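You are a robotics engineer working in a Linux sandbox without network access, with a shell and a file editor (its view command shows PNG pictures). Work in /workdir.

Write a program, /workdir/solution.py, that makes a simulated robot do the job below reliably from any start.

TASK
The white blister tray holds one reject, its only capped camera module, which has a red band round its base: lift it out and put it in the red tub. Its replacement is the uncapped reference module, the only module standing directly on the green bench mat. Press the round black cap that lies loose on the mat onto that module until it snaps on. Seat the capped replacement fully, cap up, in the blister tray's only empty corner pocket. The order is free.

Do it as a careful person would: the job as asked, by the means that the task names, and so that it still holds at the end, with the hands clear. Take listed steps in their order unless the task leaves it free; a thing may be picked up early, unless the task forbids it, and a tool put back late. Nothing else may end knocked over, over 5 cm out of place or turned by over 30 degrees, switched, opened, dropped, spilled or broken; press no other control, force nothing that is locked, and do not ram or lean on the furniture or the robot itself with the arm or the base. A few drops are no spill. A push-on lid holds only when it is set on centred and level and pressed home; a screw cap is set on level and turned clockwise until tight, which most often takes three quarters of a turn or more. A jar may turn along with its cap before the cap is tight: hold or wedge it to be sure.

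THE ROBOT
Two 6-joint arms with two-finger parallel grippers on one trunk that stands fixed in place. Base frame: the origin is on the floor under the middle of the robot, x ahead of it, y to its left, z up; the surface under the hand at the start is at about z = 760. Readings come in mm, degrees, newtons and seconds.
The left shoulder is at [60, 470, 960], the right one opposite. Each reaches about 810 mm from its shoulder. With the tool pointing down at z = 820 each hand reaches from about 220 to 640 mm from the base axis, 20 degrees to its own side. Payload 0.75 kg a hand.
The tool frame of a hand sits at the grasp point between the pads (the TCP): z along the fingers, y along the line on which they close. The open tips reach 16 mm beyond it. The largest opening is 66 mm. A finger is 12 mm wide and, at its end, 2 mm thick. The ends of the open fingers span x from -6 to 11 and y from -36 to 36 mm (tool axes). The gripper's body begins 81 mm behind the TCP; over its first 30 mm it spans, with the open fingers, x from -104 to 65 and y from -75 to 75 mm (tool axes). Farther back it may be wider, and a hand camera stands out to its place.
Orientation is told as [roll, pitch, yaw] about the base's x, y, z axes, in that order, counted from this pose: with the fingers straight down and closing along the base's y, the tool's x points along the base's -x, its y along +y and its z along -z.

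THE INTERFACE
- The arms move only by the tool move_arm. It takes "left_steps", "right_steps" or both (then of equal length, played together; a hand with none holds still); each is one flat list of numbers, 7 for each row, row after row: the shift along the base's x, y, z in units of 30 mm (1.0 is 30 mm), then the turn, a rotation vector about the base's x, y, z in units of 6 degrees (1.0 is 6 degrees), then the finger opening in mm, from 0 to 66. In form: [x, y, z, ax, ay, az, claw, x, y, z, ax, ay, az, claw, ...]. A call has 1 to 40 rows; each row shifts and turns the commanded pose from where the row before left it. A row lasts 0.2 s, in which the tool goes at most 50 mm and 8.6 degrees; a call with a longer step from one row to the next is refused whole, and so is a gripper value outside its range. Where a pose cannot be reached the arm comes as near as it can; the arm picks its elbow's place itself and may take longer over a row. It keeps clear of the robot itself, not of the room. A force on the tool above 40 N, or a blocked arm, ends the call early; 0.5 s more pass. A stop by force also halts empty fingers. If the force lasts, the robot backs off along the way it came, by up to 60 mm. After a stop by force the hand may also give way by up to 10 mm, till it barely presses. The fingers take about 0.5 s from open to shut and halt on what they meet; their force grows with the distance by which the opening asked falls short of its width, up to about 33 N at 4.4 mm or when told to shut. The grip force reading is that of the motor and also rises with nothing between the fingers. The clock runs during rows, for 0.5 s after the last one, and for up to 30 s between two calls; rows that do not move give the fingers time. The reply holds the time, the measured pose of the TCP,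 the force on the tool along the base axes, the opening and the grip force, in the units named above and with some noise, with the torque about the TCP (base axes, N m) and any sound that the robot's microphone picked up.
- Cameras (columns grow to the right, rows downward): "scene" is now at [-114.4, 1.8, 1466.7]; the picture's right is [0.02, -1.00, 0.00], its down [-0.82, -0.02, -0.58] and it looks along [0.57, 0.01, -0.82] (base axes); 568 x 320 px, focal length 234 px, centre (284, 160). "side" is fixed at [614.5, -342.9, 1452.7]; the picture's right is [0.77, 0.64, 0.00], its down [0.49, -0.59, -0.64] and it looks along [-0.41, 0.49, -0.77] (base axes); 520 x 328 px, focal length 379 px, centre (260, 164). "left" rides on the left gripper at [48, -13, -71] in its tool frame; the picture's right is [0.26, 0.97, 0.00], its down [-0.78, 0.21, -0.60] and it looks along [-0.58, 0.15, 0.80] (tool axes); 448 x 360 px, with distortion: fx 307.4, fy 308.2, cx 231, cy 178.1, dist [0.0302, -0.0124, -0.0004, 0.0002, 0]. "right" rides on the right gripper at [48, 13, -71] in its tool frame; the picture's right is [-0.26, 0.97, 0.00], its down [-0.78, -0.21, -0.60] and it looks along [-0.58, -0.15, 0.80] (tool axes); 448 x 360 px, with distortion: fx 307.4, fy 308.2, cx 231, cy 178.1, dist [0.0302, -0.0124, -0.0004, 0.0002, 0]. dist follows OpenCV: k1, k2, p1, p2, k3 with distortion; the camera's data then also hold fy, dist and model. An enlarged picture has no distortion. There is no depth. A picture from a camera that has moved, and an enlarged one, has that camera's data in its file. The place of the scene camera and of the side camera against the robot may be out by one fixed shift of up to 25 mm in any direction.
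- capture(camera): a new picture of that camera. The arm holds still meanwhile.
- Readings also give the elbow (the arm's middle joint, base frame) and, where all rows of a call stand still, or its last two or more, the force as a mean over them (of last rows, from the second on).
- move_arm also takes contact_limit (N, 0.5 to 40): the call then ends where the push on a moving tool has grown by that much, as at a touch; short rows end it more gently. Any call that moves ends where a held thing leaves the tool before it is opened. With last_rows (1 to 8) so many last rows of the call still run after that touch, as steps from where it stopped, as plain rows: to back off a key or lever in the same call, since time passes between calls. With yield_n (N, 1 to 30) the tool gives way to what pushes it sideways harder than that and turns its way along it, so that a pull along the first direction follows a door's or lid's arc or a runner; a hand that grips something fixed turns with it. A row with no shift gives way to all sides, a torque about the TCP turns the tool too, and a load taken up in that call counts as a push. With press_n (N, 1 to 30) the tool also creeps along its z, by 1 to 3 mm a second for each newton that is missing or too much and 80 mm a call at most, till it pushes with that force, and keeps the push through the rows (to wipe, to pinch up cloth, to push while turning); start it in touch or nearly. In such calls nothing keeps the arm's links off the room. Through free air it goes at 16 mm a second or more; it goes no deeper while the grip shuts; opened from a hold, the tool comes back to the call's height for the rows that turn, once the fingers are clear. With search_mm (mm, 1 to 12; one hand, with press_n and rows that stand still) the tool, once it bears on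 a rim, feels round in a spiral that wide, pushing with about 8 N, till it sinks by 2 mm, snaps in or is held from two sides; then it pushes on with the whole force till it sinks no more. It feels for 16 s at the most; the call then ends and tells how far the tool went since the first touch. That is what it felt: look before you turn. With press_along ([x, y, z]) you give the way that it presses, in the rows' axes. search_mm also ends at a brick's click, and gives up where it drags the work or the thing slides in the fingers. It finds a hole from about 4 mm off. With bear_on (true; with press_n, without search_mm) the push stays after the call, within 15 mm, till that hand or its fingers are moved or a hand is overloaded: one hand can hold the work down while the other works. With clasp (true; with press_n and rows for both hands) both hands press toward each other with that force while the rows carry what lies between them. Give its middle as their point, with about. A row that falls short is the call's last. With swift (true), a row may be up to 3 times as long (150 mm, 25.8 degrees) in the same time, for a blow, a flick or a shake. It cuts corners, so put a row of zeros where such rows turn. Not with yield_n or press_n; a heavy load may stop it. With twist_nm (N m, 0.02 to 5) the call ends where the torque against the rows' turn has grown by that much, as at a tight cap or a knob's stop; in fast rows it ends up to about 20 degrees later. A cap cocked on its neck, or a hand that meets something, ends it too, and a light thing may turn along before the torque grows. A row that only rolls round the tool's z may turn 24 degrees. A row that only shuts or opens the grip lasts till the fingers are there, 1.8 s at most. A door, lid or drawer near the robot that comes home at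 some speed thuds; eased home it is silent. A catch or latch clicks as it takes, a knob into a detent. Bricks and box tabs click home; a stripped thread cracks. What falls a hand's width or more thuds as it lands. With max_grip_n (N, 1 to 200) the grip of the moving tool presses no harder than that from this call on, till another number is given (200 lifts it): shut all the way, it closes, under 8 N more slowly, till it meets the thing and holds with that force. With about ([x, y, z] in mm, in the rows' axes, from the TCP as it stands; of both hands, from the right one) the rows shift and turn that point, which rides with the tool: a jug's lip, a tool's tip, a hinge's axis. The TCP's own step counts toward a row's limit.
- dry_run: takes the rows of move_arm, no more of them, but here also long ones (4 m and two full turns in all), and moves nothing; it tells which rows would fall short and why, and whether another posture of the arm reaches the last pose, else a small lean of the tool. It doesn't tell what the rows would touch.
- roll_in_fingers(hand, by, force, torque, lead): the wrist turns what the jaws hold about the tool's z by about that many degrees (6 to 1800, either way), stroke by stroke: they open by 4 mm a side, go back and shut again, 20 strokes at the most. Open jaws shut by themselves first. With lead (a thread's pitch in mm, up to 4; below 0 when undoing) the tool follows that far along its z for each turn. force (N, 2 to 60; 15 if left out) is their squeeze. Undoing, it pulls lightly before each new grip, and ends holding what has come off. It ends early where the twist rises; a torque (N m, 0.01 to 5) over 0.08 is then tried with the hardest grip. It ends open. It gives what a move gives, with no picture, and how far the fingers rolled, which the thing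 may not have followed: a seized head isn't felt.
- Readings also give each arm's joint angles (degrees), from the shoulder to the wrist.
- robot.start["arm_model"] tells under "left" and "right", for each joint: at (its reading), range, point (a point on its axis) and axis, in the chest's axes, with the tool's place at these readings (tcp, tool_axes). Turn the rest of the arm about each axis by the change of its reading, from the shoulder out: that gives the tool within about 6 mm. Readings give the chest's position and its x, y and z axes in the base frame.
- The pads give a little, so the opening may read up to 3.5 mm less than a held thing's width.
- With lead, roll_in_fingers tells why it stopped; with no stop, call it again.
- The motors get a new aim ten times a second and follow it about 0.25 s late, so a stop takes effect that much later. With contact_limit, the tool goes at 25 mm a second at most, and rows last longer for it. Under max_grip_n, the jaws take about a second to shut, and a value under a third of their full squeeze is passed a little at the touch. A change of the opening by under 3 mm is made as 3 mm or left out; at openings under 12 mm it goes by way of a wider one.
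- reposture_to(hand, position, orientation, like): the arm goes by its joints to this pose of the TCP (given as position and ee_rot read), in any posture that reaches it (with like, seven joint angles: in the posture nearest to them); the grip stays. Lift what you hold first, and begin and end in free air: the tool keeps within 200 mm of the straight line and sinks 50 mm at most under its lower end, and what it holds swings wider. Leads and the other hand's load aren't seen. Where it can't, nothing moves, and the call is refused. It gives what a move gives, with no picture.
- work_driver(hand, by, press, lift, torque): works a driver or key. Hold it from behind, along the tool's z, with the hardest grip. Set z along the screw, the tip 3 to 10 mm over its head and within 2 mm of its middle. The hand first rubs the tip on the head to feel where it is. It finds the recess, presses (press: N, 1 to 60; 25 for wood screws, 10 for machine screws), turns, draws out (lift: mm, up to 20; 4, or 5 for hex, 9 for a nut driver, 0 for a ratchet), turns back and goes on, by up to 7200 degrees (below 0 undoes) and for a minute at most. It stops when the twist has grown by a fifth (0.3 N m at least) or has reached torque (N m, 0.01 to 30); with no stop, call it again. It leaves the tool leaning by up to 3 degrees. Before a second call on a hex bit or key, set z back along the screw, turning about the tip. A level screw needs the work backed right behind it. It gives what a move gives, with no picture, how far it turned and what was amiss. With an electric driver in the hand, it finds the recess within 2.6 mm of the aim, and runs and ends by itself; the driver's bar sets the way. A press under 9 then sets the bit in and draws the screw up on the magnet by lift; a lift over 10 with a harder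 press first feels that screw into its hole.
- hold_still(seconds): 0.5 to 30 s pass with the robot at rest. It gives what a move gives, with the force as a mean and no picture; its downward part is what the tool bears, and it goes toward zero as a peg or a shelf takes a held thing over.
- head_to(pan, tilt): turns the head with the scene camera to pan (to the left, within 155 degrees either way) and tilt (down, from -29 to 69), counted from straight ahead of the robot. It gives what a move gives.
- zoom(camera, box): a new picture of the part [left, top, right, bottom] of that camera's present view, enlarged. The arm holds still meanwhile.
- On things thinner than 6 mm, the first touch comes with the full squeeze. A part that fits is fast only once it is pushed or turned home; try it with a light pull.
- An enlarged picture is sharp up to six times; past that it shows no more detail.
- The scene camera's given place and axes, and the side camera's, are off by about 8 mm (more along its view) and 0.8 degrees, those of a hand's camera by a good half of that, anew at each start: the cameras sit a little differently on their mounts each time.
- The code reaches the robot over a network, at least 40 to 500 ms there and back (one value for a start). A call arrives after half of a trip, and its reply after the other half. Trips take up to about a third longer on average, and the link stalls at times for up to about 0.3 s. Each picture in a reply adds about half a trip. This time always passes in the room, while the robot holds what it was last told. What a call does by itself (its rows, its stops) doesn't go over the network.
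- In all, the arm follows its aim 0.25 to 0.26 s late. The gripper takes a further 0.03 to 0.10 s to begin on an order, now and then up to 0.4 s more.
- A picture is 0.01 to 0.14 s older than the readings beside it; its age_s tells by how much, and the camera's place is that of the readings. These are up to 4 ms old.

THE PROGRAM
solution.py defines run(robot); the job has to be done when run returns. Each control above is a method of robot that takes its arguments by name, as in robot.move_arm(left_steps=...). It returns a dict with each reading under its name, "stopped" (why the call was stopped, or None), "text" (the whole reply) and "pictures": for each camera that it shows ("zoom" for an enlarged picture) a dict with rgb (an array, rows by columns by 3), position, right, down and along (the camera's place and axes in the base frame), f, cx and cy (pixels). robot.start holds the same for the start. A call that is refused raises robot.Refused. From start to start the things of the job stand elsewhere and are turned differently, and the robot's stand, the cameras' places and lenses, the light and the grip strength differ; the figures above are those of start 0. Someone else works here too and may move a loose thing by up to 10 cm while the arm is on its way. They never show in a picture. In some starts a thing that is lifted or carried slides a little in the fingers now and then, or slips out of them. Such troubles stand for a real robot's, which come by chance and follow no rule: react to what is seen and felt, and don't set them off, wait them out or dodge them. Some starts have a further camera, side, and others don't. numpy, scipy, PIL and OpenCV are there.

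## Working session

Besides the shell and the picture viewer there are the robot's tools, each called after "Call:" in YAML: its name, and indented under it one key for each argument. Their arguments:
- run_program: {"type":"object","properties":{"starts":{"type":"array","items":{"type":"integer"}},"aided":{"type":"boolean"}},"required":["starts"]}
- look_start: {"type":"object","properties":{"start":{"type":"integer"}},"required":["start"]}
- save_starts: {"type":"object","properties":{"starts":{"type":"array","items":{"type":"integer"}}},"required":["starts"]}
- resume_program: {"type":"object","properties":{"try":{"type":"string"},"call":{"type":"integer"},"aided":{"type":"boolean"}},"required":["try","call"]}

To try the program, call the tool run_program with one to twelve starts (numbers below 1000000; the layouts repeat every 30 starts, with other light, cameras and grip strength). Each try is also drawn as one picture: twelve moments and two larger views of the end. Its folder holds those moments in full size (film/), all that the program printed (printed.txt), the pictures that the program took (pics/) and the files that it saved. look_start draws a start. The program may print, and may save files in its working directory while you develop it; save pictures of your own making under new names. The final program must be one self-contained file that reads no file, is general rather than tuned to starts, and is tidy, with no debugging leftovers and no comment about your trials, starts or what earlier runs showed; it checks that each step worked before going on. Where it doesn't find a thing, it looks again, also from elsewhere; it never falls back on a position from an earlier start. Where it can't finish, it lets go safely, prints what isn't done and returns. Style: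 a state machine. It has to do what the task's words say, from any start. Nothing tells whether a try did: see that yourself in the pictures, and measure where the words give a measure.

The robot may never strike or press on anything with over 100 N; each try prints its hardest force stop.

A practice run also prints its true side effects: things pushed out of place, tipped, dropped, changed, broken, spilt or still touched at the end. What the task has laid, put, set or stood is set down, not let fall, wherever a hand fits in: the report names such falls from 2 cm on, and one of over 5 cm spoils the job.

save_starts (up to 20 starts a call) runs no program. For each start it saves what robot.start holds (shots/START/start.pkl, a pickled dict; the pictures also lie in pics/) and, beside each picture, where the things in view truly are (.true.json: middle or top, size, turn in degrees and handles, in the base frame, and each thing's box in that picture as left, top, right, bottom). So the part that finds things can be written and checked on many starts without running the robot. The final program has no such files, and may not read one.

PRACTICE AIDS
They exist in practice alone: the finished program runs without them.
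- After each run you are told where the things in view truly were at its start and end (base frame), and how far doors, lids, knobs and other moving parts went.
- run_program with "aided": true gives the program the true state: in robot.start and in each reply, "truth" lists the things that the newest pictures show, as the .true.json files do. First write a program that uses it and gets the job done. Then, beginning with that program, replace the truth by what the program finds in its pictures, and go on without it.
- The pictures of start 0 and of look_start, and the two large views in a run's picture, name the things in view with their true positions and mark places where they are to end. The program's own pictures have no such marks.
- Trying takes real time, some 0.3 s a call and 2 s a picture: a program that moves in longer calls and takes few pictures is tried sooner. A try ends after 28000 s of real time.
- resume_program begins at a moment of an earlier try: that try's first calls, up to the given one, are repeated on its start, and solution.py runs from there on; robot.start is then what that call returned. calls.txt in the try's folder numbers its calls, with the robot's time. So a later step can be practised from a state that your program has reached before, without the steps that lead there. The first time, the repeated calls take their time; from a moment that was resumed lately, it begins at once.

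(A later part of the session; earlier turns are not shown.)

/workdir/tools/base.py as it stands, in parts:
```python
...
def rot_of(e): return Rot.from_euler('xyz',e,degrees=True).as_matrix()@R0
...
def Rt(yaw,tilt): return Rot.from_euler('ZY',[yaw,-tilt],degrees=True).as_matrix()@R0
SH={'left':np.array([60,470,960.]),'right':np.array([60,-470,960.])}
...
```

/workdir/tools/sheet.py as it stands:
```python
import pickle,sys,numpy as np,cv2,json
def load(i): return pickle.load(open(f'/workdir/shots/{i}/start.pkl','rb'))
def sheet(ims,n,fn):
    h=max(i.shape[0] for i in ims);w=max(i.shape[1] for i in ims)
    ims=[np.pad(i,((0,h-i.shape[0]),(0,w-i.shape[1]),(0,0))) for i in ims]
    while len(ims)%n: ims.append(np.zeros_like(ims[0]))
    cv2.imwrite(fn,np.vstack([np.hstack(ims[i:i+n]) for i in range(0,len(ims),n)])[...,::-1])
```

View /workdir/tmp/a.png

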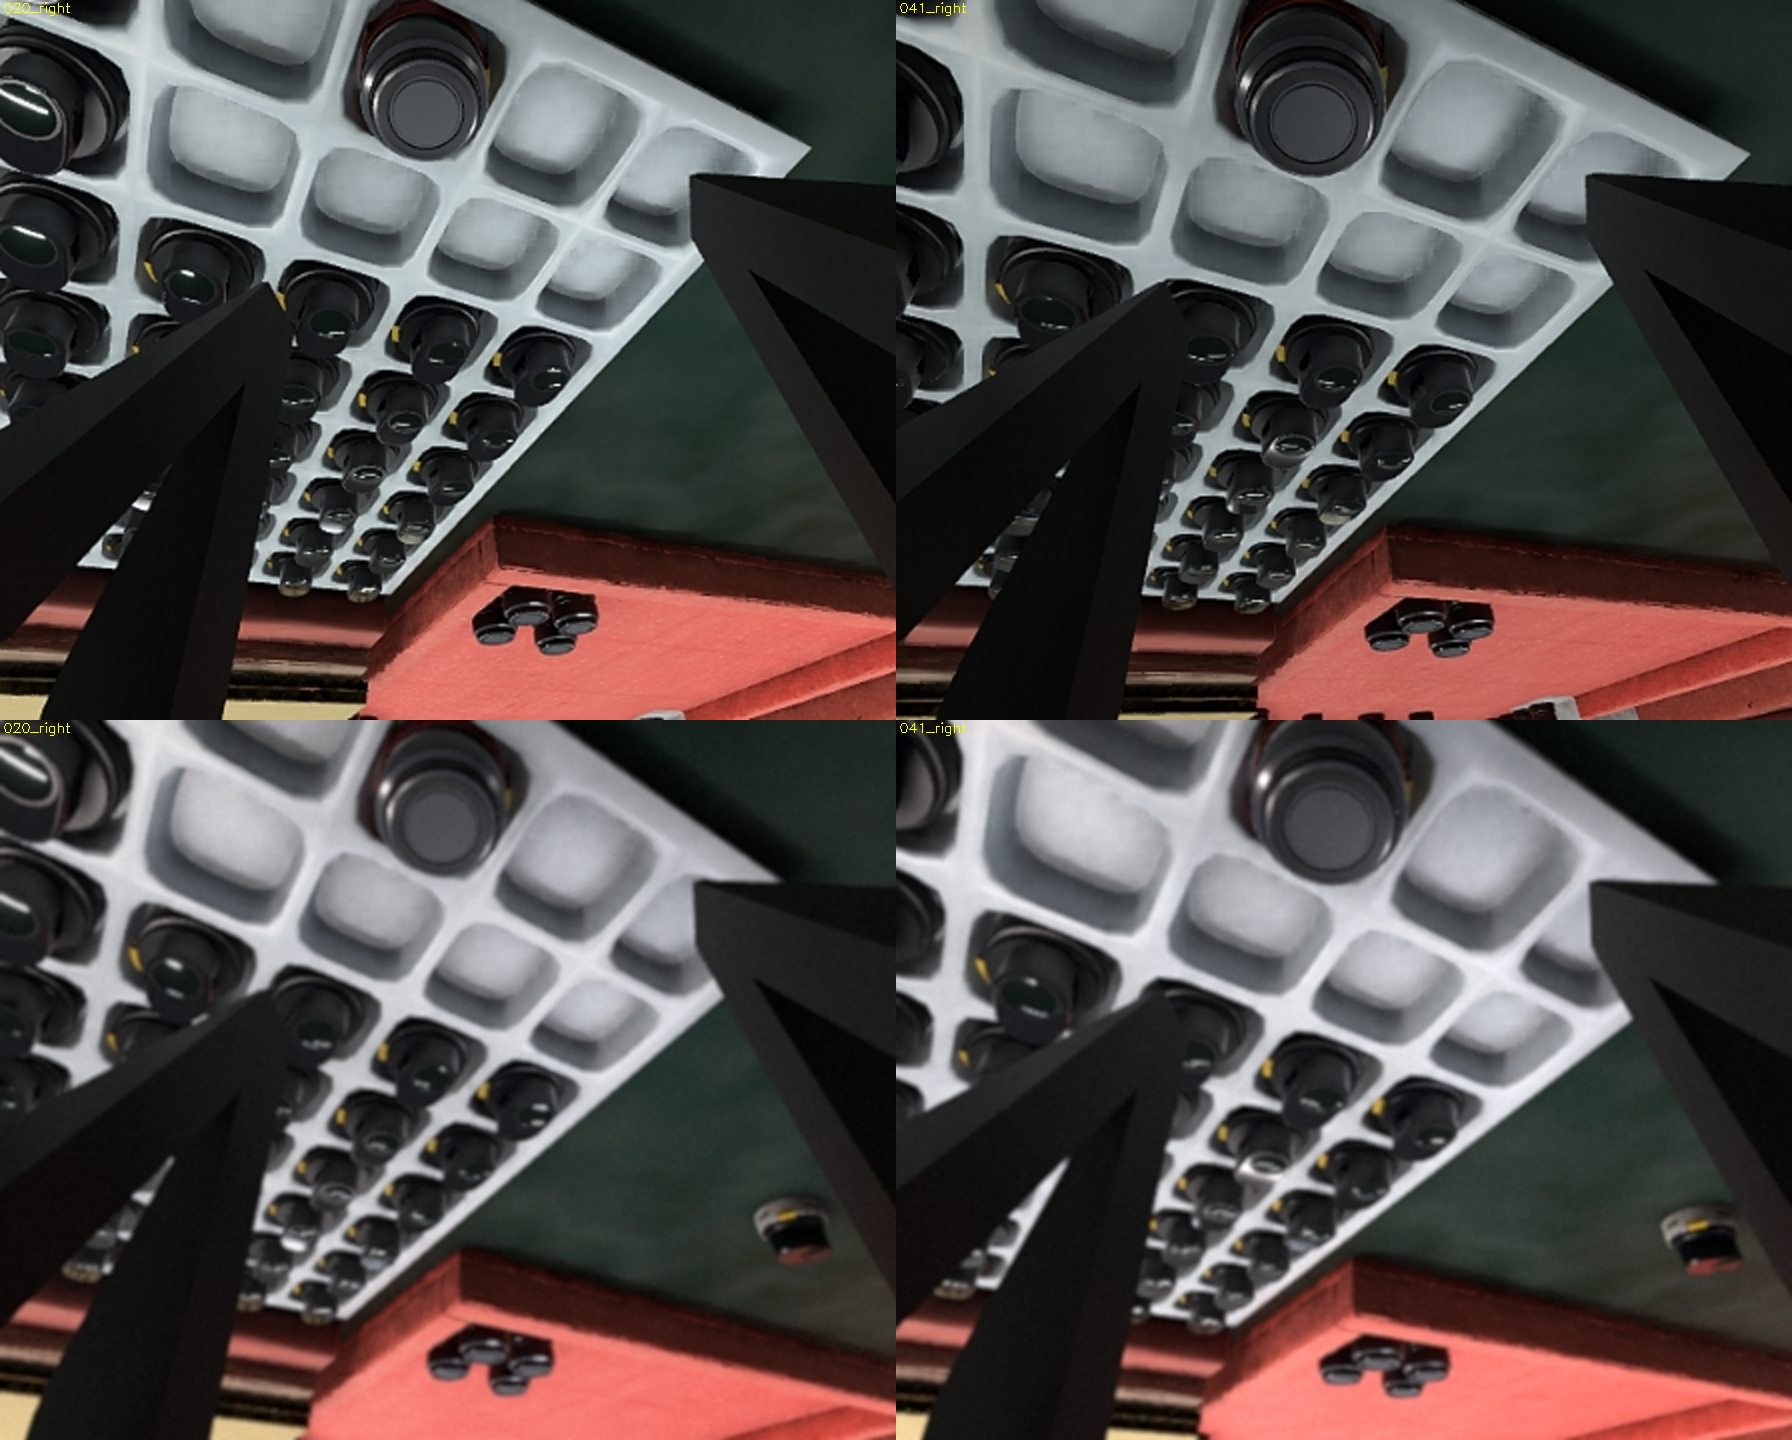

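```bash
cd /workdir; cat > tmp/an2.py <<'E'
import sys,pickle;sys.path.insert(0,'tools')
from base import *;from kin import *
np.set_printoptions(precision=2,suppress=True,linewidth=200)
for run in ('runs/004_start0','runs/004_start3'):
    m,log=pickle.load(open(run+'/log.pkl','rb'))
    K=Kin(m['right'])
    E=[];Fs=[];Js=[];Ms=[]
    for l in log[2:]:
        r=l['r'];q=np.array(r['right_joint angles'])[J6]
        p,R,J=K.fk(q)
        qm=K.ik(np.array(r['right_position']),rot_of(r['right_ee_rot']),q)
        qc=K.ik(l['p'],l['R'],q)
        E.append(qc-qm);Fs.append(r.get('right_mean force',r['right_force']));Js.append(J);Ms.append(r['right_moment'])
    E=np.array(E);Fs=np.array(Fs);Ms=np.array(Ms)
    for name,f in [('pinv',lambda J:np.linalg.pinv(J[:3].T/1000)),('first3',lambda J:np.c_[np.linalg.inv(J[:3,:3].T/1000),np.zeros((3,3))]),('full',lambda J:np.linalg.inv(np.vstack([J[:3]/1000,J[3:]]).T)[:3])]:
        A=[];b=[]
        for i in range(3,len(E)):
            A.append(f(Js[i])*(E[i]-E[i-3]));b.append(Fs[i]-Fs[i-3])
        A=np.vstack(A);b=np.hstack(b);x=np.linalg.lstsq(A,b,rcond=None)[0];print(name,x,np.std(A@x-b),np.std(b))
    tau=np.array([np.linalg.lstsq(J[:3].T/1000@np.eye(3),np.zeros(6),rcond=None)[0] for J in Js])
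    T=np.array([J[:3].T@F/1000 for J,F in zip(Js,Fs)]);TM=np.array([J[3:].T@M for J,M in zip(Js,Ms)])
    for j in range(6):
        for nm,t in (('F',T),('M',TM)):
            a=E[3:,j]-E[:-3,j];b=t[3:,j]-t[:-3,j];c=a@b/(a@a);print(j,nm,round(c,2),np.corrcoef(a,b)[0,1].round(2),end=' | ')
        print()
for d in (350,400,450,500,550,600,630,660,690,720):
    s=''
    for t in (0,10,20,25,30,35,45):
        P=SH['right']+d*np.array([.766,.643,0]);P[2]=776
        q=np.array([40,30,90,0,40,0.])
        try:
            for i in range(1,11):
                p0,R0_,_=K.fk(np.array([40,30,90,0,40,0.]))
                q=K.ik(p0+(P-p0)*i/10,Rt(40,15+(t-15)*i/10),q)
            ok=np.linalg.norm(K.fk(q)[0]-P)<1
        except: ok=False
        s+=f'  t{t}: '+(f'{q[1]:3.0f} {q[2]:3.0f} {q[4]:3.0f}' if ok else '     -     ')
    print(d,s)
E
python3 tmp/an2.py
```

```text
pinv [   -2.82    -2.17   -10.37     2.83    -6.04 -7613.51] 2.8471154979591993 4.906974911014036
first3 [-2.12 -1.8  -4.25  0.    0.    0.  ] 3.1334368250374083 4.906974911014036
full [-2.31 -2.08 -3.46 -0.29  0.79  0.41] 2.7241318770797154 4.906974911014036
0 F -2.09 -0.75 | 0 M -0.14 -0.45 | 
1 F -0.74 -0.26 | 1 M -0.11 -0.2 | 
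2 F -7.47 -0.77 | 2 M 0.64 0.6 | 
3 F 0.12 0.23 | 3 M -0.14 -0.31 | 
4 F 3.58 0.51 | 4 M -0.66 -0.45 | 
5 F -0.0 -0.0 | 5 M 0.01 0.06 | 
pinv [  -1.98   -2.46   -9.86   -8.27   -4.55 8901.85] 2.933588801039976 5.046598865377026
first3 [-1.92 -2.05 -4.07  0.    0.    0.  ] 3.1522271982476813 5.046598865377026
full [-2.71 -2.39 -3.06  2.12 -0.18  0.11] 2.6353690602213242 5.046598865377026
0 F -1.94 -0.78 | 0 M 0.03 0.12 | 
1 F -0.7 -0.24 | 1 M -0.1 -0.14 | 
2 F -7.46 -0.79 | 2 M 0.77 0.64 | 
3 F 0.16 0.34 | 3 M -0.08 -0.26 | 
4 F 3.29 0.6 | 4 M -0.89 -0.67 | 
5 F 0.0 0.58 | 5 M 0.01 0.09 | 
350   t0:  22 121  37  t10:  19 128  23  t20:  17 136   7  t25:  17 139  -1  t30:  17 142  -9  t35:  18 145 -18  t45:  22 150  37
400   t0:  29 108  43  t10:  25 117  28  t20:  22 125  13  t25:  22 128   5  t30:  22 132  -3  t35:  22 135 -12  t45:  25 140 -30
450   t0:  35  95  50  t10:  31 105  35  t20:  28 113  19  t25:  27 117  11  t30:  27 121   3  t35:  27 124   6  t45:  29 129 -23
500   t0:  43  80  57  t10:  38  91  41  t20:  34 100  25  t25:  33 105  17  t30:  32 108   9  t35:  32 112   1  t45:  33 118 -16
550   t0:  53  61  67  t10:  46  75  49  t20:  41  86  33  t25:  40  91  24  t30:  39  95  16  t35:  38  99   8  t45:  38 106  -9
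600   t0:  70  27  84  t10:  57  53  60  t20:  50  68  42  t25:  48  75  33  t30:  46  80  24  t35:  45  85  16  t45:  44  92  -1
630   t0:      -       t10:  67  32  71  t20:  57  55  48  t25:  54  63  39  t30:  51  69  30  t35:  50  74  21  t45:  48  83   4
660   t0:      -       t10:      -       t20:  66  36  58  t25:  61  48  46  t30:  58  56  36  t35:  55  63  27  t45:  53  73   9
690   t0:      -       t10:      -       t20:      -       t25:  78  14  63  t30:  67  37  46  t35:  63  47  35  t45:  59  61  16
720   t0:      -       t10:      -       t20:      -       t25:      -       t30:      -       t35:  81  11  53  t45:  67  45  24
```

```bash
cd /workdir; python3 -c "
import sys;sys.path.insert(0,'tools')
from sheet import *
np.set_printoptions(precision=2,suppress=True,linewidth=200)
for i in range(20):
    s=load(i);p=s['pictures']
    print(i,p['scene']['position'],p['scene']['along'],p['scene']['f'],p['scene']['rgb'].shape,s['head pan, tilt'],'| side',p['side']['position'],p['side']['f'],'| hand',p['left']['f'],p['right']['f'],p['right']['cx'],p['right']['cy'],p['right']['rgb'].shape,p['right'].get('dist'))
sheet([load(i)['pictures']['side']['rgb'] for i in range(12)],3,'tmp/a.png')
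"
```

```text
0 [-114.4    1.8 1466.7] [ 0.57  0.01 -0.82] 234.5 (320, 568, 3) [1.1, 54.9] | side [ 614.5 -342.9 1452.7] 378.6 | hand 307.4 307.4 231.0 178.1 (360, 448, 3) [ 0.03 -0.01 -0.    0.    0.  ]
1 [-113.    -5.2 1468.3] [ 0.59 -0.03 -0.81] 210.3 (320, 568, 3) [-3.2, 53.9] | side [1111.1 -240.  1440.7] 450.6 | hand 307.4 307.4 231.0 178.1 (360, 448, 3) [ 0.03 -0.01 -0.    0.    0.  ]
2 [-122.1  -24.6 1462.6] [ 0.52 -0.15 -0.84] 239.5 (320, 568, 3) [-16.2, 57.5] | side [ 832.   173.3 1310.9] 447.1 | hand 307.4 307.4 231.0 178.1 (360, 448, 3) [ 0.03 -0.01 -0.    0.    0.  ]
3 [-105.1   11.2 1478.5] [ 0.66  0.07 -0.74] 256.8 (320, 568, 3) [6.2, 48.0] | side [ -40.5  403.9 1385.1] 450.6 | hand 307.4 307.4 231.0 178.1 (360, 448, 3) [ 0.03 -0.01 -0.    0.    0.  ]
4 [-116.7   34.2 1471.1] [ 0.57  0.22 -0.79] 257.0 (320, 568, 3) [20.7, 52.3] | side [ 997.8 -501.8 1475.8] 450.6 | hand 307.4 307.4 231.0 178.1 (360, 448, 3) [ 0.03 -0.01 -0.    0.    0.  ]
5 [-134.5  -26.5 1452.9] [ 0.41 -0.15 -0.9 ] 260.0 (320, 568, 3) [-20.1, 64.2] | side [ 677.  -305.1 1429.3] 376.9 | hand 307.4 307.4 231.0 178.1 (360, 448, 3) [ 0.03 -0.01 -0.    0.    0.  ]
6 [-130.7  -10.8 1452.9] [ 0.43 -0.06 -0.9 ] 193.5 (320, 568, 3) [-8.1, 64.2] | side [ 822.7  131.1 1410.7] 394.5 | hand 307.4 307.4 231.0 178.1 (360, 448, 3) [ 0.03 -0.01 -0.    0.    0.  ]
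7 [-102.6    4.2 1481.2] [ 0.69  0.03 -0.73] 229.9 (320, 568, 3) [2.3, 46.5] | side [1177.    79.8 1463. ] 450.6 | hand 307.4 307.4 231.0 178.1 (360, 448, 3) [ 0.03 -0.01 -0.    0.    0.  ]
8 [-119.3   11.3 1462.5] [ 0.53  0.07 -0.84] 195.4 (320, 568, 3) [7.3, 57.6] | side [ 858.7  163.4 1385.3] 383.9 | hand 307.4 307.4 231.0 178.1 (360, 448, 3) [ 0.03 -0.01 -0.    0.    0.  ]
9 [-114.4    1.6 1466.7] [ 0.57  0.01 -0.82] 247.8 (320, 568, 3) [1.0, 54.9] | side [ 306.9 -660.2 1267.4] 419.7 | hand 307.4 307.4 231.0 178.1 (360, 448, 3) [ 0.03 -0.01 -0.    0.    0.  ]
10 [-116.8   38.  1472.5] [ 0.57  0.24 -0.78] 254.0 (320, 568, 3) [22.8, 51.4] | side [1129.5 -212.7 1532.5] 450.6 | hand 307.4 307.4 231.0 178.1 (360, 448, 3) [ 0.03 -0.01 -0.    0.    0.  ]
11 [-109.3   49.8 1489.1] [ 0.66  0.34 -0.67] 194.4 (320, 568, 3) [27.0, 42.3] | side [ -58.2  339.6 1492.8] 450.6 | hand 307.4 307.4 231.0 178.1 (360, 448, 3) [ 0.03 -0.01 -0.    0.    0.  ]
12 [-130.6   21.3 1454.6] [ 0.44  0.12 -0.89] 234.2 (320, 568, 3) [15.6, 63.0] | side [ -29.8 -368.4 1524.3] 450.6 | hand 307.4 307.4 231.0 178.1 (360, 448, 3) [ 0.03 -0.01 -0.    0.    0.  ]
13 [-112.4   -4.3 1468.9] [ 0.59 -0.03 -0.8 ] 223.6 (320, 568, 3) [-2.6, 53.6] | side [ 899.   165.3 1282.4] 416.2 | hand 307.4 307.4 231.0 178.1 (360, 448, 3) [ 0.03 -0.01 -0.    0.    0.  ]
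14 [-121.5   19.8 1461.9] [ 0.52  0.12 -0.85] 214.1 (320, 568, 3) [13.0, 57.9] | side [ 721.5  337.5 1357. ] 450.6 | hand 307.4 307.4 231.0 178.1 (360, 448, 3) [ 0.03 -0.01 -0.    0.    0.  ]
15 [-100.9   15.9 1485.3] [ 0.71  0.11 -0.7 ] 221.1 (320, 568, 3) [8.5, 44.3] | side [ 642.6 -233.7 1512.4] 382.6 | hand 307.4 307.4 231.0 178.1 (360, 448, 3) [ 0.03 -0.01 -0.    0.    0.  ]
16 [-132.6   24.7 1453.8] [ 0.42  0.14 -0.9 ] 240.9 (320, 568, 3) [18.4, 63.5] | side [ -41.3 -397.  1405.2] 450.6 | hand 307.4 307.4 231.0 178.1 (360, 448, 3) [ 0.03 -0.01 -0.    0.    0.  ]
17 [-138.5   27.2 1450.4] [ 0.38  0.15 -0.91] 192.4 (320, 568, 3) [21.6, 66.1] | side [ 737.7 -203.1 1407.5] 388.3 | hand 307.4 307.4 231.0 178.1 (360, 448, 3) [ 0.03 -0.01 -0.    0.    0.  ]
18 [-114.2   -3.3 1467. ] [ 0.58 -0.02 -0.82] 258.5 (320, 568, 3) [-2.1, 54.7] | side [ 677.1  412.4 1424.6] 406.5 | hand 307.4 307.4 231.0 178.1 (360, 448, 3) [ 0.03 -0.01 -0.    0.    0.  ]
19 [-110.3   19.5 1473.5] [ 0.62  0.12 -0.78] 254.5 (320, 568, 3) [11.4, 50.8] | side [ 846.3  528.2 1712.9] 450.6 | hand 307.4 307.4 231.0 178.1 (360, 448, 3) [ 0.03 -0.01 -0.    0.    0.  ]
```

View /workdir/tmp/a.png

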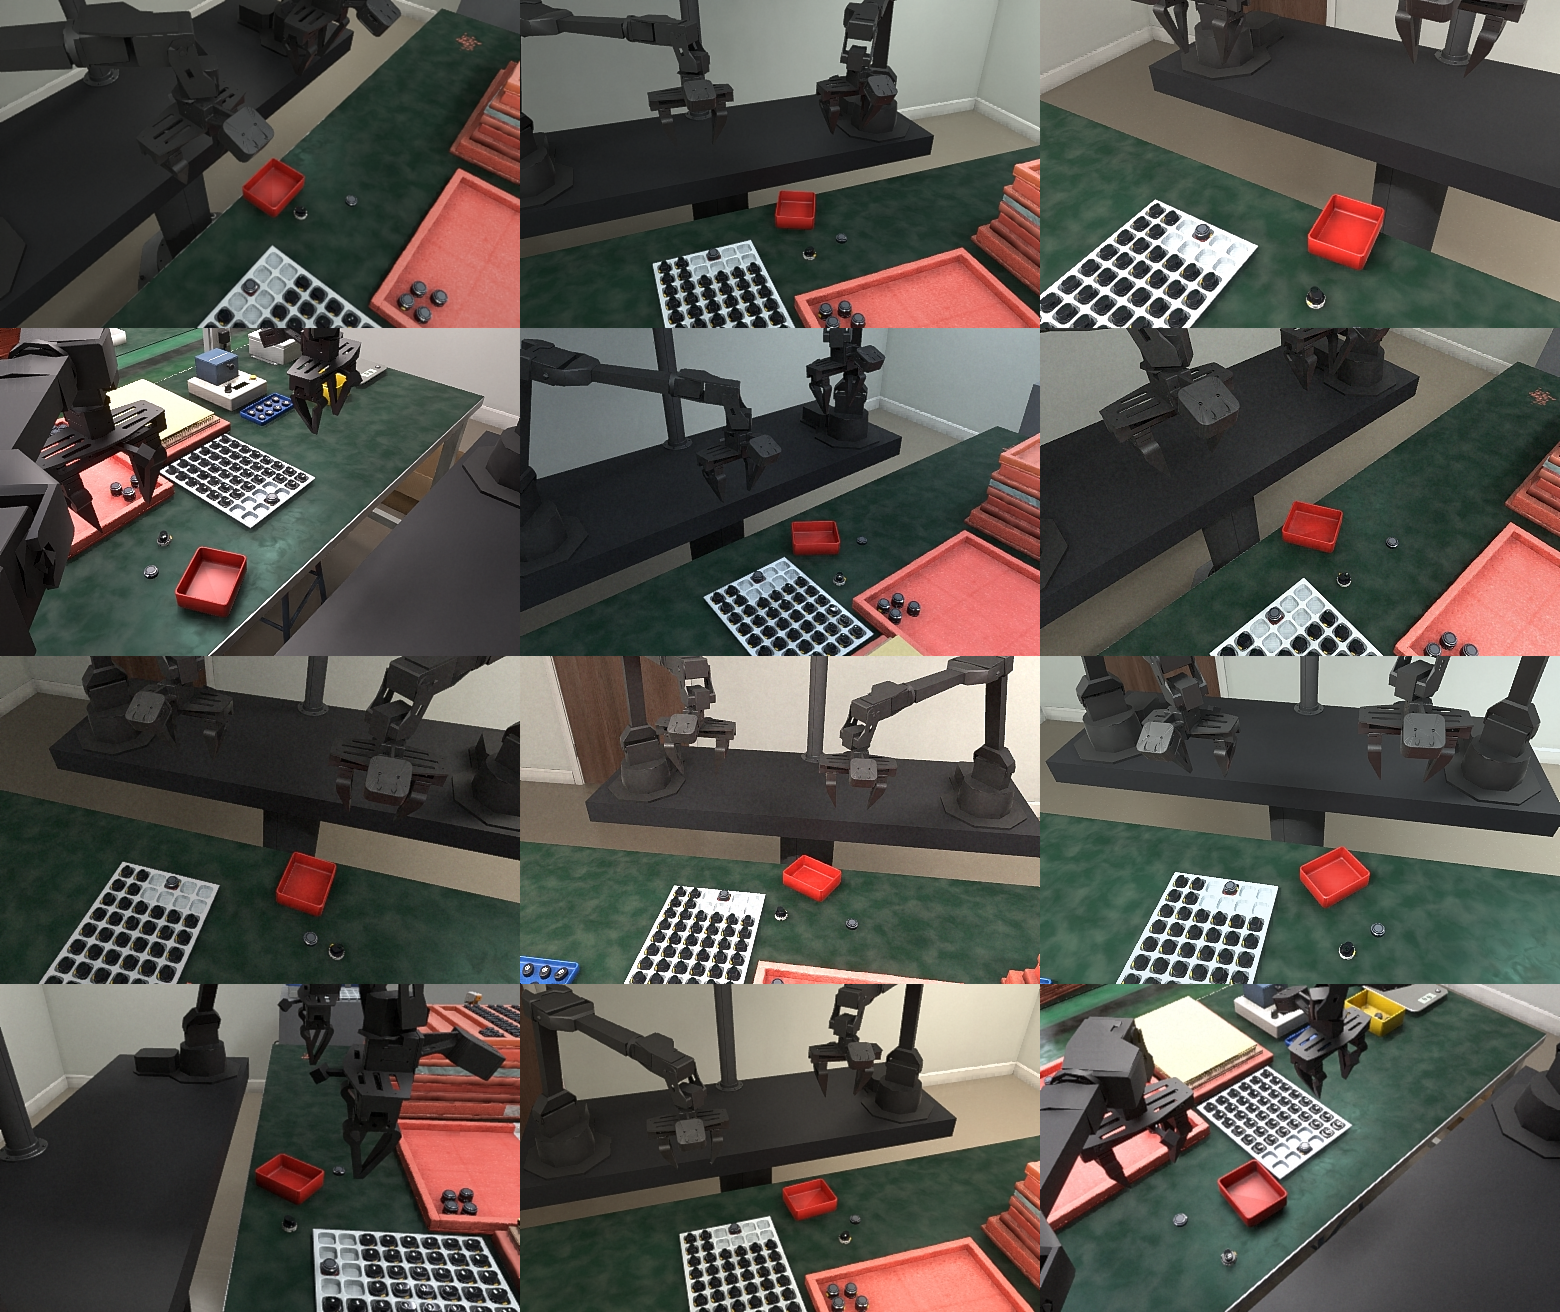

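```bash
mkdir -p /workdir/src; cd /workdir; cat > src/10_core.py <<'E'
import math

import cv2
import numpy as np
from scipy import ndimage
from scipy.spatial.transform import Rotation

# ---------------------------------------------------------------------------
# Geometry (mm, degrees, base frame)
# ---------------------------------------------------------------------------

UP = np.array([0.0, 0.0, 1.0])
BENCH_Z = 760.0
TOOL_DOWN = np.diag([-1.0, 1.0, -1.0])


def unit(v):
    return v / np.linalg.norm(v, axis=-1, keepdims=True)


def turn(rotvec):
    """Rotation matrix of a rotation vector in radians."""
    return cv2.Rodrigues(np.asarray(rotvec, float))[0]


def turn_between(first, second):
    """Rotation vector, in radians, that takes one orientation to another."""
    return Rotation.from_matrix(second @ first.T).as_rotvec()


def swing(a, b):
    """The least rotation that takes the direction a to the direction b."""
    axis = np.cross(a, b)
    size = np.linalg.norm(axis)
    return np.eye(3) if size < 1e-9 else turn(axis / size * math.atan2(size, a @ b))


def angle_between(a, b):
    return math.degrees(math.atan2(np.linalg.norm(np.cross(a, b)), a @ b))


def tool_pose(yaw, tilt):
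    """Tool axes with a level closing line and the fingers leaning toward yaw."""
    return Rotation.from_euler("ZY", [yaw, -tilt], degrees=True).as_matrix() @ TOOL_DOWN


def at_height(point, z):
    return np.array([point[0], point[1], z], float)


def flat_distance(a, b):
    return math.hypot(a[0] - b[0], a[1] - b[1])


class View:
    """A picture with its camera, free of lens distortion."""

    def __init__(self, picture):
        self.position = np.array(picture["position"], float)
        u, _, v = np.linalg.svd(np.array([picture[k] for k in ("right", "down", "along")], float))
        self.axes = u @ v
        self.f, self.cx, self.cy = picture["f"], picture["cx"], picture["cy"]
        rgb = np.ascontiguousarray(picture["rgb"], np.uint8)
        self.height, self.width = rgb.shape[:2]
        if picture.get("dist") is not None:
            lens = np.array([[self.f, 0, self.cx], [0, picture.get("fy", self.f), self.cy], [0, 0, 1]])
            ideal = np.array([[self.f, 0, self.cx], [0, self.f, self.cy], [0, 0, 1]])
            grid = cv2.initUndistortRectifyMap(lens, np.array(picture["dist"], float), None, ideal,
                                               (self.width, self.height), cv2.CV_32FC1)
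            rgb = cv2.remap(rgb, *grid, cv2.INTER_CUBIC, borderMode=cv2.BORDER_REPLICATE)
        self.rgb = rgb

    def depth(self, points):
        return (np.asarray(points, float) - self.position) @ self.axes[2]

    def project(self, points):
        local = (np.asarray(points, float) - self.position) @ self.axes.T
        return local[..., :2] / np.maximum(local[..., 2:], 1.0) * self.f + (self.cx, self.cy)

    def rays(self, pixels):
        xy = (np.asarray(pixels, float) - (self.cx, self.cy)) / self.f
        return np.concatenate([xy, np.ones_like(xy[..., :1])], -1) @ self.axes

    def on_plane(self, pixels, z):
        rays = self.rays(pixels)
        return self.position + rays * ((z - self.position[2]) / rays[..., 2:])

    def inside(self, pixels, margin=0):
        u, v = pixels[..., 0], pixels[..., 1]
        return (u >= margin) & (u <= self.width - 1 - margin) & (v >= margin) & (v <= self.height - 1 - margin)

    def box_round(self, point, radius):
        """Zoom box that holds a ball round the point."""
        u, v = self.project(point)
        half_h = min(max(radius * self.f / max(self.depth(point), 1.0), self.height / 12), self.height / 2)
        half_w = half_h * self.width / self.height
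        u, v = np.clip(u, half_w, self.width - half_w), np.clip(v, half_h, self.height - half_h)
        return [max(0, int(u - half_w)), max(0, int(v - half_h)),
                min(self.width, int(u + half_w)), min(self.height, int(v + half_h))]

E
cat > src/20_arm.py <<'E'

# ---------------------------------------------------------------------------
# Arms
# ---------------------------------------------------------------------------

JOINTS = [0, 1, 3, 4, 5, 6]                                  # the six that move
DEAD_BAND = np.array([0.2, 1.15, 0.42, 0.2, 0.2, 0.2])       # degrees by which friction makes a joint trail
STIFFNESS = np.array([2.4, 2.4, 2.4, 0.8, 0.8, 0.4])         # N m for each degree


class Kinematics:
    def __init__(self, model, chest):
        self.home = np.array(model["at"])[JOINTS]
        self.points = np.array(model["point"])[JOINTS] + chest
        self.axes = unit(np.array(model["axis"])[JOINTS])
        self.tcp = np.array(model["tcp"]) + chest
        u, _, v = np.linalg.svd(np.array(model["tool_axes"]).T)
        self.tool = u @ v
        self.shoulder = self.points[1]

    def forward(self, q):
        """TCP, tool axes and Jacobian at the joint angles q."""
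        rot, shift, axes, points = np.eye(3), np.zeros(3), [], []
        for axis, point, angle in zip(self.axes, self.points, np.radians(q - self.home)):
            axes.append(rot @ axis)
            points.append(rot @ point + shift)
            step = turn(axis * angle)
            shift = shift + rot @ (point - step @ point)
            rot = rot @ step
        tcp, axes = rot @ self.tcp + shift, np.array(axes)
        return tcp, rot @ self.tool, np.vstack([np.cross(axes, tcp - np.array(points)).T, axes.T])

    def inverse(self, position, axes, seed):
        """Joint angles near the seed for a pose, or None if it is out of reach."""
        q = np.array(seed, float)
        weight = np.array([1, 1, 1, 200, 200, 200.0])
        for _ in range(40):
            tcp, tool, jacobian = self.forward(q)
            miss = np.r_[position - tcp, turn_between(tool, axes)] * weight
            if np.abs(miss).max() < 0.005:
                return q
            jacobian = jacobian * weight[:, None]
            step = np.degrees(np.linalg.solve(jacobian.T @ jacobian + 4 * np.eye(6), jacobian.T @ miss))
            q += step * min(1.0, 20 / np.abs(step).max())
        return None


class Arm:
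    """One arm, moved so that its joints' friction is made up for."""

    def __init__(self, robot, side):
        self.robot, self.side = robot, side
        self.kin = Kinematics(robot.start["arm_model"][side], np.array(robot.start["chest position"]))
        self.lead = np.zeros(6)                  # commanded minus measured joint angles
        self.opening = 66.0
        self.read(robot.start)

    def read(self, reply):
        self.reply = reply
        self.position = np.array(reply[self.side + "_position"], float)
        self.axes = Rotation.from_euler("xyz", reply[self.side + "_ee_rot"], degrees=True).as_matrix() @ TOOL_DOWN
        self.width = reply[self.side + "_width"]
        self.force = np.array(reply.get(self.side + "_mean force", reply[self.side + "_force"]), float)
        angles = np.array(reply[self.side + "_joint angles"])[JOINTS]
        solved = self.kin.inverse(self.position, self.axes, angles)
        self.q = angles if solved is None else solved

    def refresh(self, reply):
        """Takes over the readings of a call that did not move this arm."""
        command = self.q + self.lead
        self.read(reply)
        self.lead = command - self.q

    def play(self, commands, still=1, **options):
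        """Sends joint commands as rows; the last of them stand still."""
        tcp, tool, _ = self.kin.forward(self.q + self.lead)
        rows = []
        for q in commands:
            next_tcp, next_tool, _ = self.kin.forward(q)
            shift, spin = next_tcp - tcp, np.degrees(turn_between(tool, next_tool))
            parts = int(max(np.linalg.norm(shift) / 48, np.linalg.norm(spin) / 8.2)) + 1
            rows += [[*(shift / parts / 30), *(spin / parts / 6), self.opening]] * parts
            tcp, tool = next_tcp, next_tool
        rows += [[0.0] * 6 + [self.opening]] * still
        command = commands[-1] if len(commands) else self.q + self.lead
        for first in range(0, len(rows), 40):
            steps = [float(x) for row in rows[first:first + 40] for x in row]
            self.read(self.robot.move_arm(**{self.side + "_steps": steps}, **options))
            if self.reply["stopped"]:
                break
        self.lead = np.zeros(6) if self.reply["stopped"] else command - self.q
        return self.reply

    def follow(self, poses, pace=22.0, **options):
        """Moves through the poses in straight lines, at most pace mm a row."""
        before, q, lead = self.q, self.q, self.lead.copy()
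        position, axes, commands = self.position, self.axes, []
        sense = np.zeros(6)
        for goal, goal_axes in poses:
            spin = turn_between(axes, goal_axes)
            count = int(max(np.linalg.norm(goal - position) / pace, np.degrees(np.linalg.norm(spin)) / 4.5)) + 1
            shares = np.arange(1, count + 1) / count
            if count > 2:
                shares = np.r_[0.4 / count, shares[:-1], 1 - 0.35 / count, 1 - 0.1 / count, 1.0]
            anchor = q
            for share in shares:
                q = self.kin.inverse(position + (goal - position) * share, turn(spin * share) @ axes, q)
                if q is None:
                    raise Setback(f"the {self.side} arm cannot reach {np.round(goal)}")
                moving = np.abs(q - anchor) > 0.025
                sense = np.where(moving, np.sign(q - anchor), sense)
                anchor = np.where(moving, q, anchor)
                lead = np.where(sense != 0, sense * DEAD_BAND, lead)
                commands.append(q + lead)
            position, axes = goal, goal_axes
        self.play(commands, **options)
        if not self.reply["stopped"]:
            slid = (self.q - before) * sense > 0.06
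            self.lead = np.clip(self.lead, -DEAD_BAND, DEAD_BAND)
            if len(commands) <= 6:
                self.lead = np.where(slid, sense * DEAD_BAND, self.lead)
        return self.reply

    def go(self, position, axes, tolerance=3.0, **options):
        """Moves to a pose and corrects until the readings are within the tolerance."""
        for _ in range(4):
            self.follow([(np.array(position, float), axes)], **options)
            if self.reply["stopped"] or np.linalg.norm(self.position - position) < tolerance:
                break
        return self.reply

    def set_opening(self, opening, **options):
        self.opening = float(opening)
        return self.play([], still=3, **options)

    def look(self):
        reply = self.robot.capture(camera=self.side)
        self.refresh(reply)
        return View(reply["pictures"][self.side])


class Setback(Exception):
    """A step went wrong; the job is looked over again."""

E
cat > tmp/collect.py <<'E'
import pickle
def az(arm,P): return math.degrees(math.atan2(P[1]-arm.kin.shoulder[1],P[0]-arm.kin.shoulder[0]))
def run(robot):
    import time
    L=Arm(robot,'left');Rr=Arm(robot,'right');data=[];T={}
    def note(rep):
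        tr=rep.get('truth') or []
        if isinstance(tr,dict): tr=tr['things']
        for t in tr:
            n=t['name'];c=t.get('centre',t.get('top'))
            if n=='round cap' and c[2]>770: continue
            if n!='camera module': T[n]=np.array(c)
    def keep(tag,rep,cam,arm=None):
        note(rep)
        data.append(dict(tag=tag,pic=rep['pictures'][cam],r={k:v for k,v in rep.items() if k not in('pictures',)}))
        return View(rep['pictures'][cam])
    def shot(tag,cam,P=None,rad=24):
        v=keep(tag,robot.capture(camera=cam),cam)
        if P is not None: keep(tag+'_z',robot.zoom(camera=cam,box=v.box_round(P,rad)),'zoom')
        return v
    note(robot.start)
    L.go([270,380,980],tool_pose(-25,0));Rr.go([270,-380,980],tool_pose(25,0))
    robot.head_to(pan=0,tilt=52)
    v=shot('scene','scene')
    for y in (-170,40,250): keep('scene_z',robot.zoom(camera='scene',box=v.box_round([430,y,760],150)),'zoom')
    keep('scene_all',robot.zoom(camera='scene',box=v.box_round([440,30,760],230)),'zoom')
    for n in ('round cap','reference module','red-banded reject module'):
        keep('scene_'+n,robot.zoom(camera='scene',box=v.box_round(T[n],40)),'zoom')
    def tilt_for(arm,P):
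        d=flat_distance(P,arm.kin.shoulder);return float(np.interp(d,[440,560,660,700],[12,20,30,35]))
    for arm,names in ((Rr,['red-banded reject module','fourth end pocket']),(L,['round cap','reference module'])):
        for i,n in enumerate(names):
            P=T[n].copy();P[2]=770;R=tool_pose(az(arm,P),tilt_for(arm,P))
            if flat_distance(P,arm.kin.shoulder)>680: continue
            back=-R[:,2]*[1,1,0]
            if i==0:
                arm.go(at_height(P+back*130,900),R);shot(n+'_far',arm.side)
            else: arm.go(at_height(arm.position,860),arm.axes)
            arm.go(at_height(P+back*80,850),R,1.0);print(n,(arm.position-at_height(P+back*80,850)).round(1))
            shot(n+'_80',arm.side,P,40)
            arm.set_opening(44)
            for h in (50,38):
                goal=P-R[:,2]*h
                t=time.time();arm.follow([(goal,R)],pace=12);e=[(arm.position-goal).round(1)]
                for k in range(2): arm.follow([(goal,R)],pace=12);e.append((arm.position-goal).round(1))
                print(n,h,e,np.degrees(turn_between(R,arm.axes)).round(1))
                shot(f'{n}_{h}',arm.side,P,26)
            arm.set_opening(66)
        # fingers over the bright tray
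        arm.go(at_height(arm.position,880),arm.axes)
        P=T['round cap']+[0,0,0] if arm is L else T['fourth end pocket']+[0,-60,0]
        arm.go(at_height(P,900),tool_pose(0 if arm is L else 20,18))
        for w in (66,44,24,0):
            arm.set_opening(w);v=shot(f'fingers_{w}',arm.side)
            for s in ((1,-1) if w>30 else (0,)):
                keep(f'fingers_{w}_z',robot.zoom(camera=arm.side,box=v.box_round(arm.position+arm.axes@[0,s*w/2,8],20)),'zoom')
        arm.set_opening(66)
        arm.go([270,380*(1 if arm is L else -1),980],tool_pose(-25*(1 if arm is L else -1),0))
    pickle.dump((robot.start['arm_model'],T,data),open('data.pkl','wb'))
E
cat src/10_core.py src/20_arm.py tmp/collect.py > solution.py
```

```text
(no output)
```

Call:
run_program:
  starts: [0,2,3]
  aided: true

```text
start 0: the program ran to its end; ended at 174 s after 130 calls; force stops 0; side effects: none; picture: runs/005_start0/film.png
truly, at the start (base frame, mm): red-banded reject module middle [432.0, -153.0, 771.0], turned -90.0 degrees; reject tub middle [326.0, 44.0, 777.0], turned -179.0 degrees; reference module middle [406.0, 35.0, 770.0], turned -52.0 degrees; fourth end pocket top [432.0, -86.0, 761.0], turned 90.0 degrees; round cap middle [432.0, -153.0, 778.0], turned -90.0 degrees; camera module middle [432.0, -220.0, 771.0], turned 90.0 degrees; camera module middle [431.0, -254.0, 771.0], turned 89.0 degrees; camera module middle [466.0, -221.0, 771.0], turned 88.0 degrees; camera module middle [500.0, -120.0, 771.0], turned 90.0 degrees; camera module middle [500.0, -154.0, 771.0], turned 88.0 degrees; camera module middle [499.0, -86.0, 771.0], turned 91.0 degrees; camera module middle [499.0, -187.0, 771.0], turned 98.0 degrees;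 camera module middle [466.0, -254.0, 771.0], turned 85.0 degrees; camera module middle [500.0, -221.0, 771.0], turned 93.0 degrees; round cap middle [470.0, 130.0, 766.0], turned -90.0 degrees; camera module middle [533.0, -154.0, 771.0], turned 95.0 degrees
truly, at the end (base frame, mm): red-banded reject module middle [432.0, -153.0, 771.0], turned -90.0 degrees; reject tub middle [325.0, 44.0, 777.0], turned -179.0 degrees; reference module middle [426.0, 110.0, 770.0], turned -53.0 degrees; fourth end pocket top [432.0, -86.0, 761.0], turned 90.0 degrees; camera module middle [431.0, -254.0, 771.0], turned 89.0 degrees; camera module middle [432.0, -220.0, 771.0], turned 90.0 degrees; camera module middle [466.0, -254.0, 771.0], turned 85.0 degrees; camera module middle [466.0, -221.0, 771.0], turned 88.0 degrees; camera module middle [500.0, -255.0, 771.0], turned 97.0 degrees; round cap middle [432.0, -153.0, 778.0], turned -90.0 degrees; camera module middle [500.0, -221.0, 771.0], turned 93.0 degrees; camera module middle [533.0, -254.0, 771.0], turned 86.0 degrees; camera module middle [499.0, -187.0, 771.0], turned 98.0 degrees; camera module middle [534.0, -221.0, 771.0], turned 90.0 degrees; camera module middle [500.0, -154.0, 771.0], turned 88.0 degrees; camera module middle [567.0, -254.0, 771.0], turned 91.0 degrees
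red-banded reject module [ 0.3  0.2 -0.2]
red-banded reject module 50 [array([ 0.1, -2.1, -0.5]), array([-0.3, -0.2, -0.6]), array([ 0.2,  0.3, -0.4])] [ 0.2 -0.2 -0. ]
red-banded reject module 38 [array([-1.7, -0.7,  1.3]), array([ 0.8,  0.3, -0.4]), array([-1.6, -0.8, -0.7])] [-0.2  0.5 -0.1]
fourth end pocket [0.9 0.8 0.2]
fourth end pocket 50 [array([-0.7, -0.1, -1.5]), array([-0.2, -1.5, -1.4]), array([-0.4,  0.3,  0.9])] [-0.1 -0.1  0.7]
fourth end pocket 38 [array([ 1.3, -0.1,  1.4]), array([-3. , -0.5, -2.4]), array([ 1.8, -0. ,  0.7])] [-0.1 -0.2 -0.4]
round cap [-0.4  0.2 -0.1]
round cap 50 [array([-0.6,  0.9, -0.1]), array([ 0.5,  0.1, -0.3]), array([-0.9,  0. , -0. ])] [0.  0.6 0.1]
round cap 38 [array([ 0.5, -0.3,  0.4]), array([-0.3, -0.4,  0.6]), array([ 0.7, -1. ,  0.3])] [ 0.1 -0.4 -0.4]
reference module [-0.2 -0.   0.4]
reference module 50 [array([ 0.3,  0.5, -0.8]), array([ 0.2,  0.7, -0.9]), array([ 1.4, -1.3,  2.3])] [-0.3  0.  -0.1]
reference module 38 [array([-0.5,  0.7, -2.4]), array([-0.2,  0.9, -0.7]), array([-0.2, -1.1,  0.5])] [-0.3 -0.   0.1]

start 2: the program crashed; ended at 12 s after 10 calls; force stops 0; side effects: none; picture: runs/005_start2/film.png
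truly, at the start (base frame, mm): red-banded reject module middle [482.0, -203.0, 771.0], turned -90.0 degrees; reject tub middle [369.0, -6.0, 777.0], turned 95.0 degrees; reference module middle [496.0, 7.0, 770.0], turned 145.0 degrees; fourth end pocket top [482.0, -136.0, 761.0], turned 90.0 degrees; round cap middle [482.0, -203.0, 778.0], turned -90.0 degrees; camera module middle [482.0, -270.0, 771.0], turned 90.0 degrees; camera module middle [481.0, -305.0, 771.0], turned 89.0 degrees; camera module middle [516.0, -271.0, 771.0], turned 88.0 degrees; camera module middle [516.0, -304.0, 771.0], turned 85.0 degrees; camera module middle [549.0, -237.0, 771.0], turned 98.0 degrees; camera module middle [550.0, -271.0, 771.0], turned 93.0 degrees; camera module middle [550.0, -305.0, 771.0], turned 97.0 degrees; camera module middle [550.0, -204.0, 771.0], turned 88.0 degrees; camera module middle [550.0, -170.0, 771.0], turned 90.0 degrees; camera module middle [583.0, -237.0, 771.0], turned 98.0 degrees; camera module middle [584.0, -271.0, 771.0], turned 90.0 degrees
truly, at the end (base frame, mm): red-banded reject module middle [482.0, -203.0, 771.0], turned -90.0 degrees; reject tub middle [369.0, -6.0, 777.0], turned 95.0 degrees; reference module middle [496.0, 7.0, 770.0], turned 145.0 degrees; fourth end pocket top [482.0, -136.0, 761.0], turned 90.0 degrees; camera module middle [481.0, -305.0, 771.0], turned 89.0 degrees; camera module middle [482.0, -270.0, 771.0], turned 90.0 degrees; camera module middle [516.0, -304.0, 771.0], turned 85.0 degrees; camera module middle [516.0, -271.0, 771.0], turned 88.0 degrees; round cap middle [482.0, -203.0, 778.0], turned -90.0 degrees; camera module middle [550.0, -305.0, 771.0], turned 97.0 degrees;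 camera module middle [550.0, -271.0, 771.0], turned 93.0 degrees; camera module middle [549.0, -237.0, 771.0], turned 98.0 degrees; camera module middle [583.0, -304.0, 771.0], turned 86.0 degrees; camera module middle [550.0, -204.0, 771.0], turned 88.0 degrees; camera module middle [584.0, -271.0, 771.0], turned 90.0 degrees; camera module middle [583.0, -237.0, 771.0], turned 98.0 degrees
Traceback (most recent call last):
  File "solution.py", line 272, in run
    keep('scene_'+n,robot.zoom(camera='scene',box=v.box_round(T[n],40)),'zoom')
                                                              ~^^^
KeyError: 'round cap'

start 3: the program ran to its end; ended at 148 s after 131 calls; force stops 0; side effects: none; picture: runs/005_start3/film.png
truly, at the start (base frame, mm): red-banded reject module middle [432.0, -153.0, 771.0], turned -90.0 degrees; reject tub middle [366.0, 79.0, 777.0], turned 25.0 degrees; reference module middle [515.0, 64.0, 770.0], turned 44.0 degrees; fourth end pocket top [432.0, -86.0, 761.0], turned 90.0 degrees; round cap middle [432.0, -153.0, 778.0], turned -90.0 degrees; camera module middle [432.0, -220.0, 771.0], turned 90.0 degrees; camera module middle [431.0, -254.0, 771.0], turned 89.0 degrees; camera module middle [466.0, -221.0, 771.0], turned 88.0 degrees; round cap middle [470.0, 130.0, 766.0], turned -90.0 degrees; camera module middle [466.0, -254.0, 771.0], turned 85.0 degrees; camera module middle [500.0, -154.0, 771.0], turned 88.0 degrees; camera module middle [500.0, -120.0, 771.0], turned 90.0 degrees; camera module middle [499.0, -187.0, 771.0], turned 98.0 degrees; camera module middle [499.0, -86.0, 771.0], turned 91.0 degrees; camera module middle [500.0, -221.0, 771.0], turned 93.0 degrees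; camera module middle [500.0, -255.0, 771.0], turned 97.0 degrees
truly, at the end (base frame, mm): red-banded reject module middle [432.0, -153.0, 771.0], turned -90.0 degrees; reject tub middle [366.0, 79.0, 777.0], turned 25.0 degrees; reference module middle [480.0, -24.0, 770.0], turned 47.0 degrees; fourth end pocket top [432.0, -86.0, 761.0], turned 90.0 degrees; camera module middle [431.0, -254.0, 771.0], turned 89.0 degrees; camera module middle [432.0, -220.0, 771.0], turned 90.0 degrees; camera module middle [466.0, -254.0, 771.0], turned 85.0 degrees; camera module middle [466.0, -221.0, 771.0], turned 88.0 degrees; camera module middle [500.0, -255.0, 771.0], turned 97.0 degrees; round cap middle [432.0, -153.0, 778.0], turned -90.0 degrees; camera module middle [500.0, -221.0, 771.0], turned 93.0 degrees; camera module middle [533.0, -254.0, 771.0], turned 86.0 degrees; camera module middle [499.0, -187.0, 771.0], turned 98.0 degrees; camera module middle [534.0, -221.0, 771.0], turned 90.0 degrees; round cap middle [470.0, 130.0, 766.0], turned -90.0 degrees; camera module middle [567.0, -254.0, 771.0], turned 91.0 degrees
red-banded reject module [0.1 0.3 0. ]
red-banded reject module 50 [array([-0.2, -0.2,  1.5]), array([-0.2, -0.7, -0.5]), array([-0.4, -0.4, -0.9])] [-0.4  0.   0.3]
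red-banded reject module 38 [array([-0.2, -0.2, -0.5]), array([ 0.9, -0.2,  0.9]), array([-1.4,  1. , -0.3])] [ 0.3  0.1 -0. ]
fourth end pocket [ 0.4 -3.  -1.5]
fourth end pocket 50 [array([-1.8,  0.6,  0.7]), array([ 1.1, -0. ,  0.6]), array([-0.6, -0. , -1.3])] [-0.3 -0.1 -0.1]
fourth end pocket 38 [array([-0.7,  0.4, -0.7]), array([ 0.7, -0.3, -0.4]), array([-0.2,  0.4, -0.4])] [ 0.1  0.1 -0.1]
round cap [ 0.1  0.1 -0.1]
round cap 50 [array([-0.5,  0. ,  0.2]), array([-0.6,  1.2, -1.5]), array([-0.3, -1. ,  0.5])] [-0.   0.1  0.1]
round cap 38 [array([0.4, 0.5, 1.9]), array([-1. ,  0.8, -2.3]), array([ 0.1, -2. ,  1.5])] [-0.4 -0.1  0.4]
reference module [-1.3  0.4 -1.1]
reference module 50 [array([-0.1,  0.2, -1.6]), array([ 1.1, -0.2, -0. ]), array([-0.9, -0.6, -0.1])] [-0.  -0.1 -0. ]
reference module 38 [array([-0.2,  0.9, -0.4]), array([ 0.5, -1.5,  0.3]), array([ 0.1, -1. ,  0.2])] [ 0.1  0.  -0.3]
```

```bash
cd /workdir; cat > tools/dsheet.py <<'E'
import sys,pickle,re;sys.path.insert(0,'/workdir/tools')
from sheet import *
ims=[]
for run in sys.argv[4:]:
    m,T,data=pickle.load(open(run+'/data.pkl','rb'))
    for i,d in enumerate(data):
        if re.search(sys.argv[3],d['tag']):
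            im=d['pic']['rgb'].copy();cv2.putText(im,f"{i} {d['tag']}",(3,12),0,.45,(255,255,0),1);ims.append(im)
sheet(ims,int(sys.argv[2]),sys.argv[1])
E
python3 tools/dsheet.py tmp/a.png 4 '^scene' runs/005_start0 runs/005_start3;python3 tools/dsheet.py tmp/b.png 4 '^(round|refe).*(80|38)' runs/005_start0 runs/005_start3; python3 tools/dsheet.py tmp/c.png 5 '^finger' runs/005_start3
```

```text
(no output)
```

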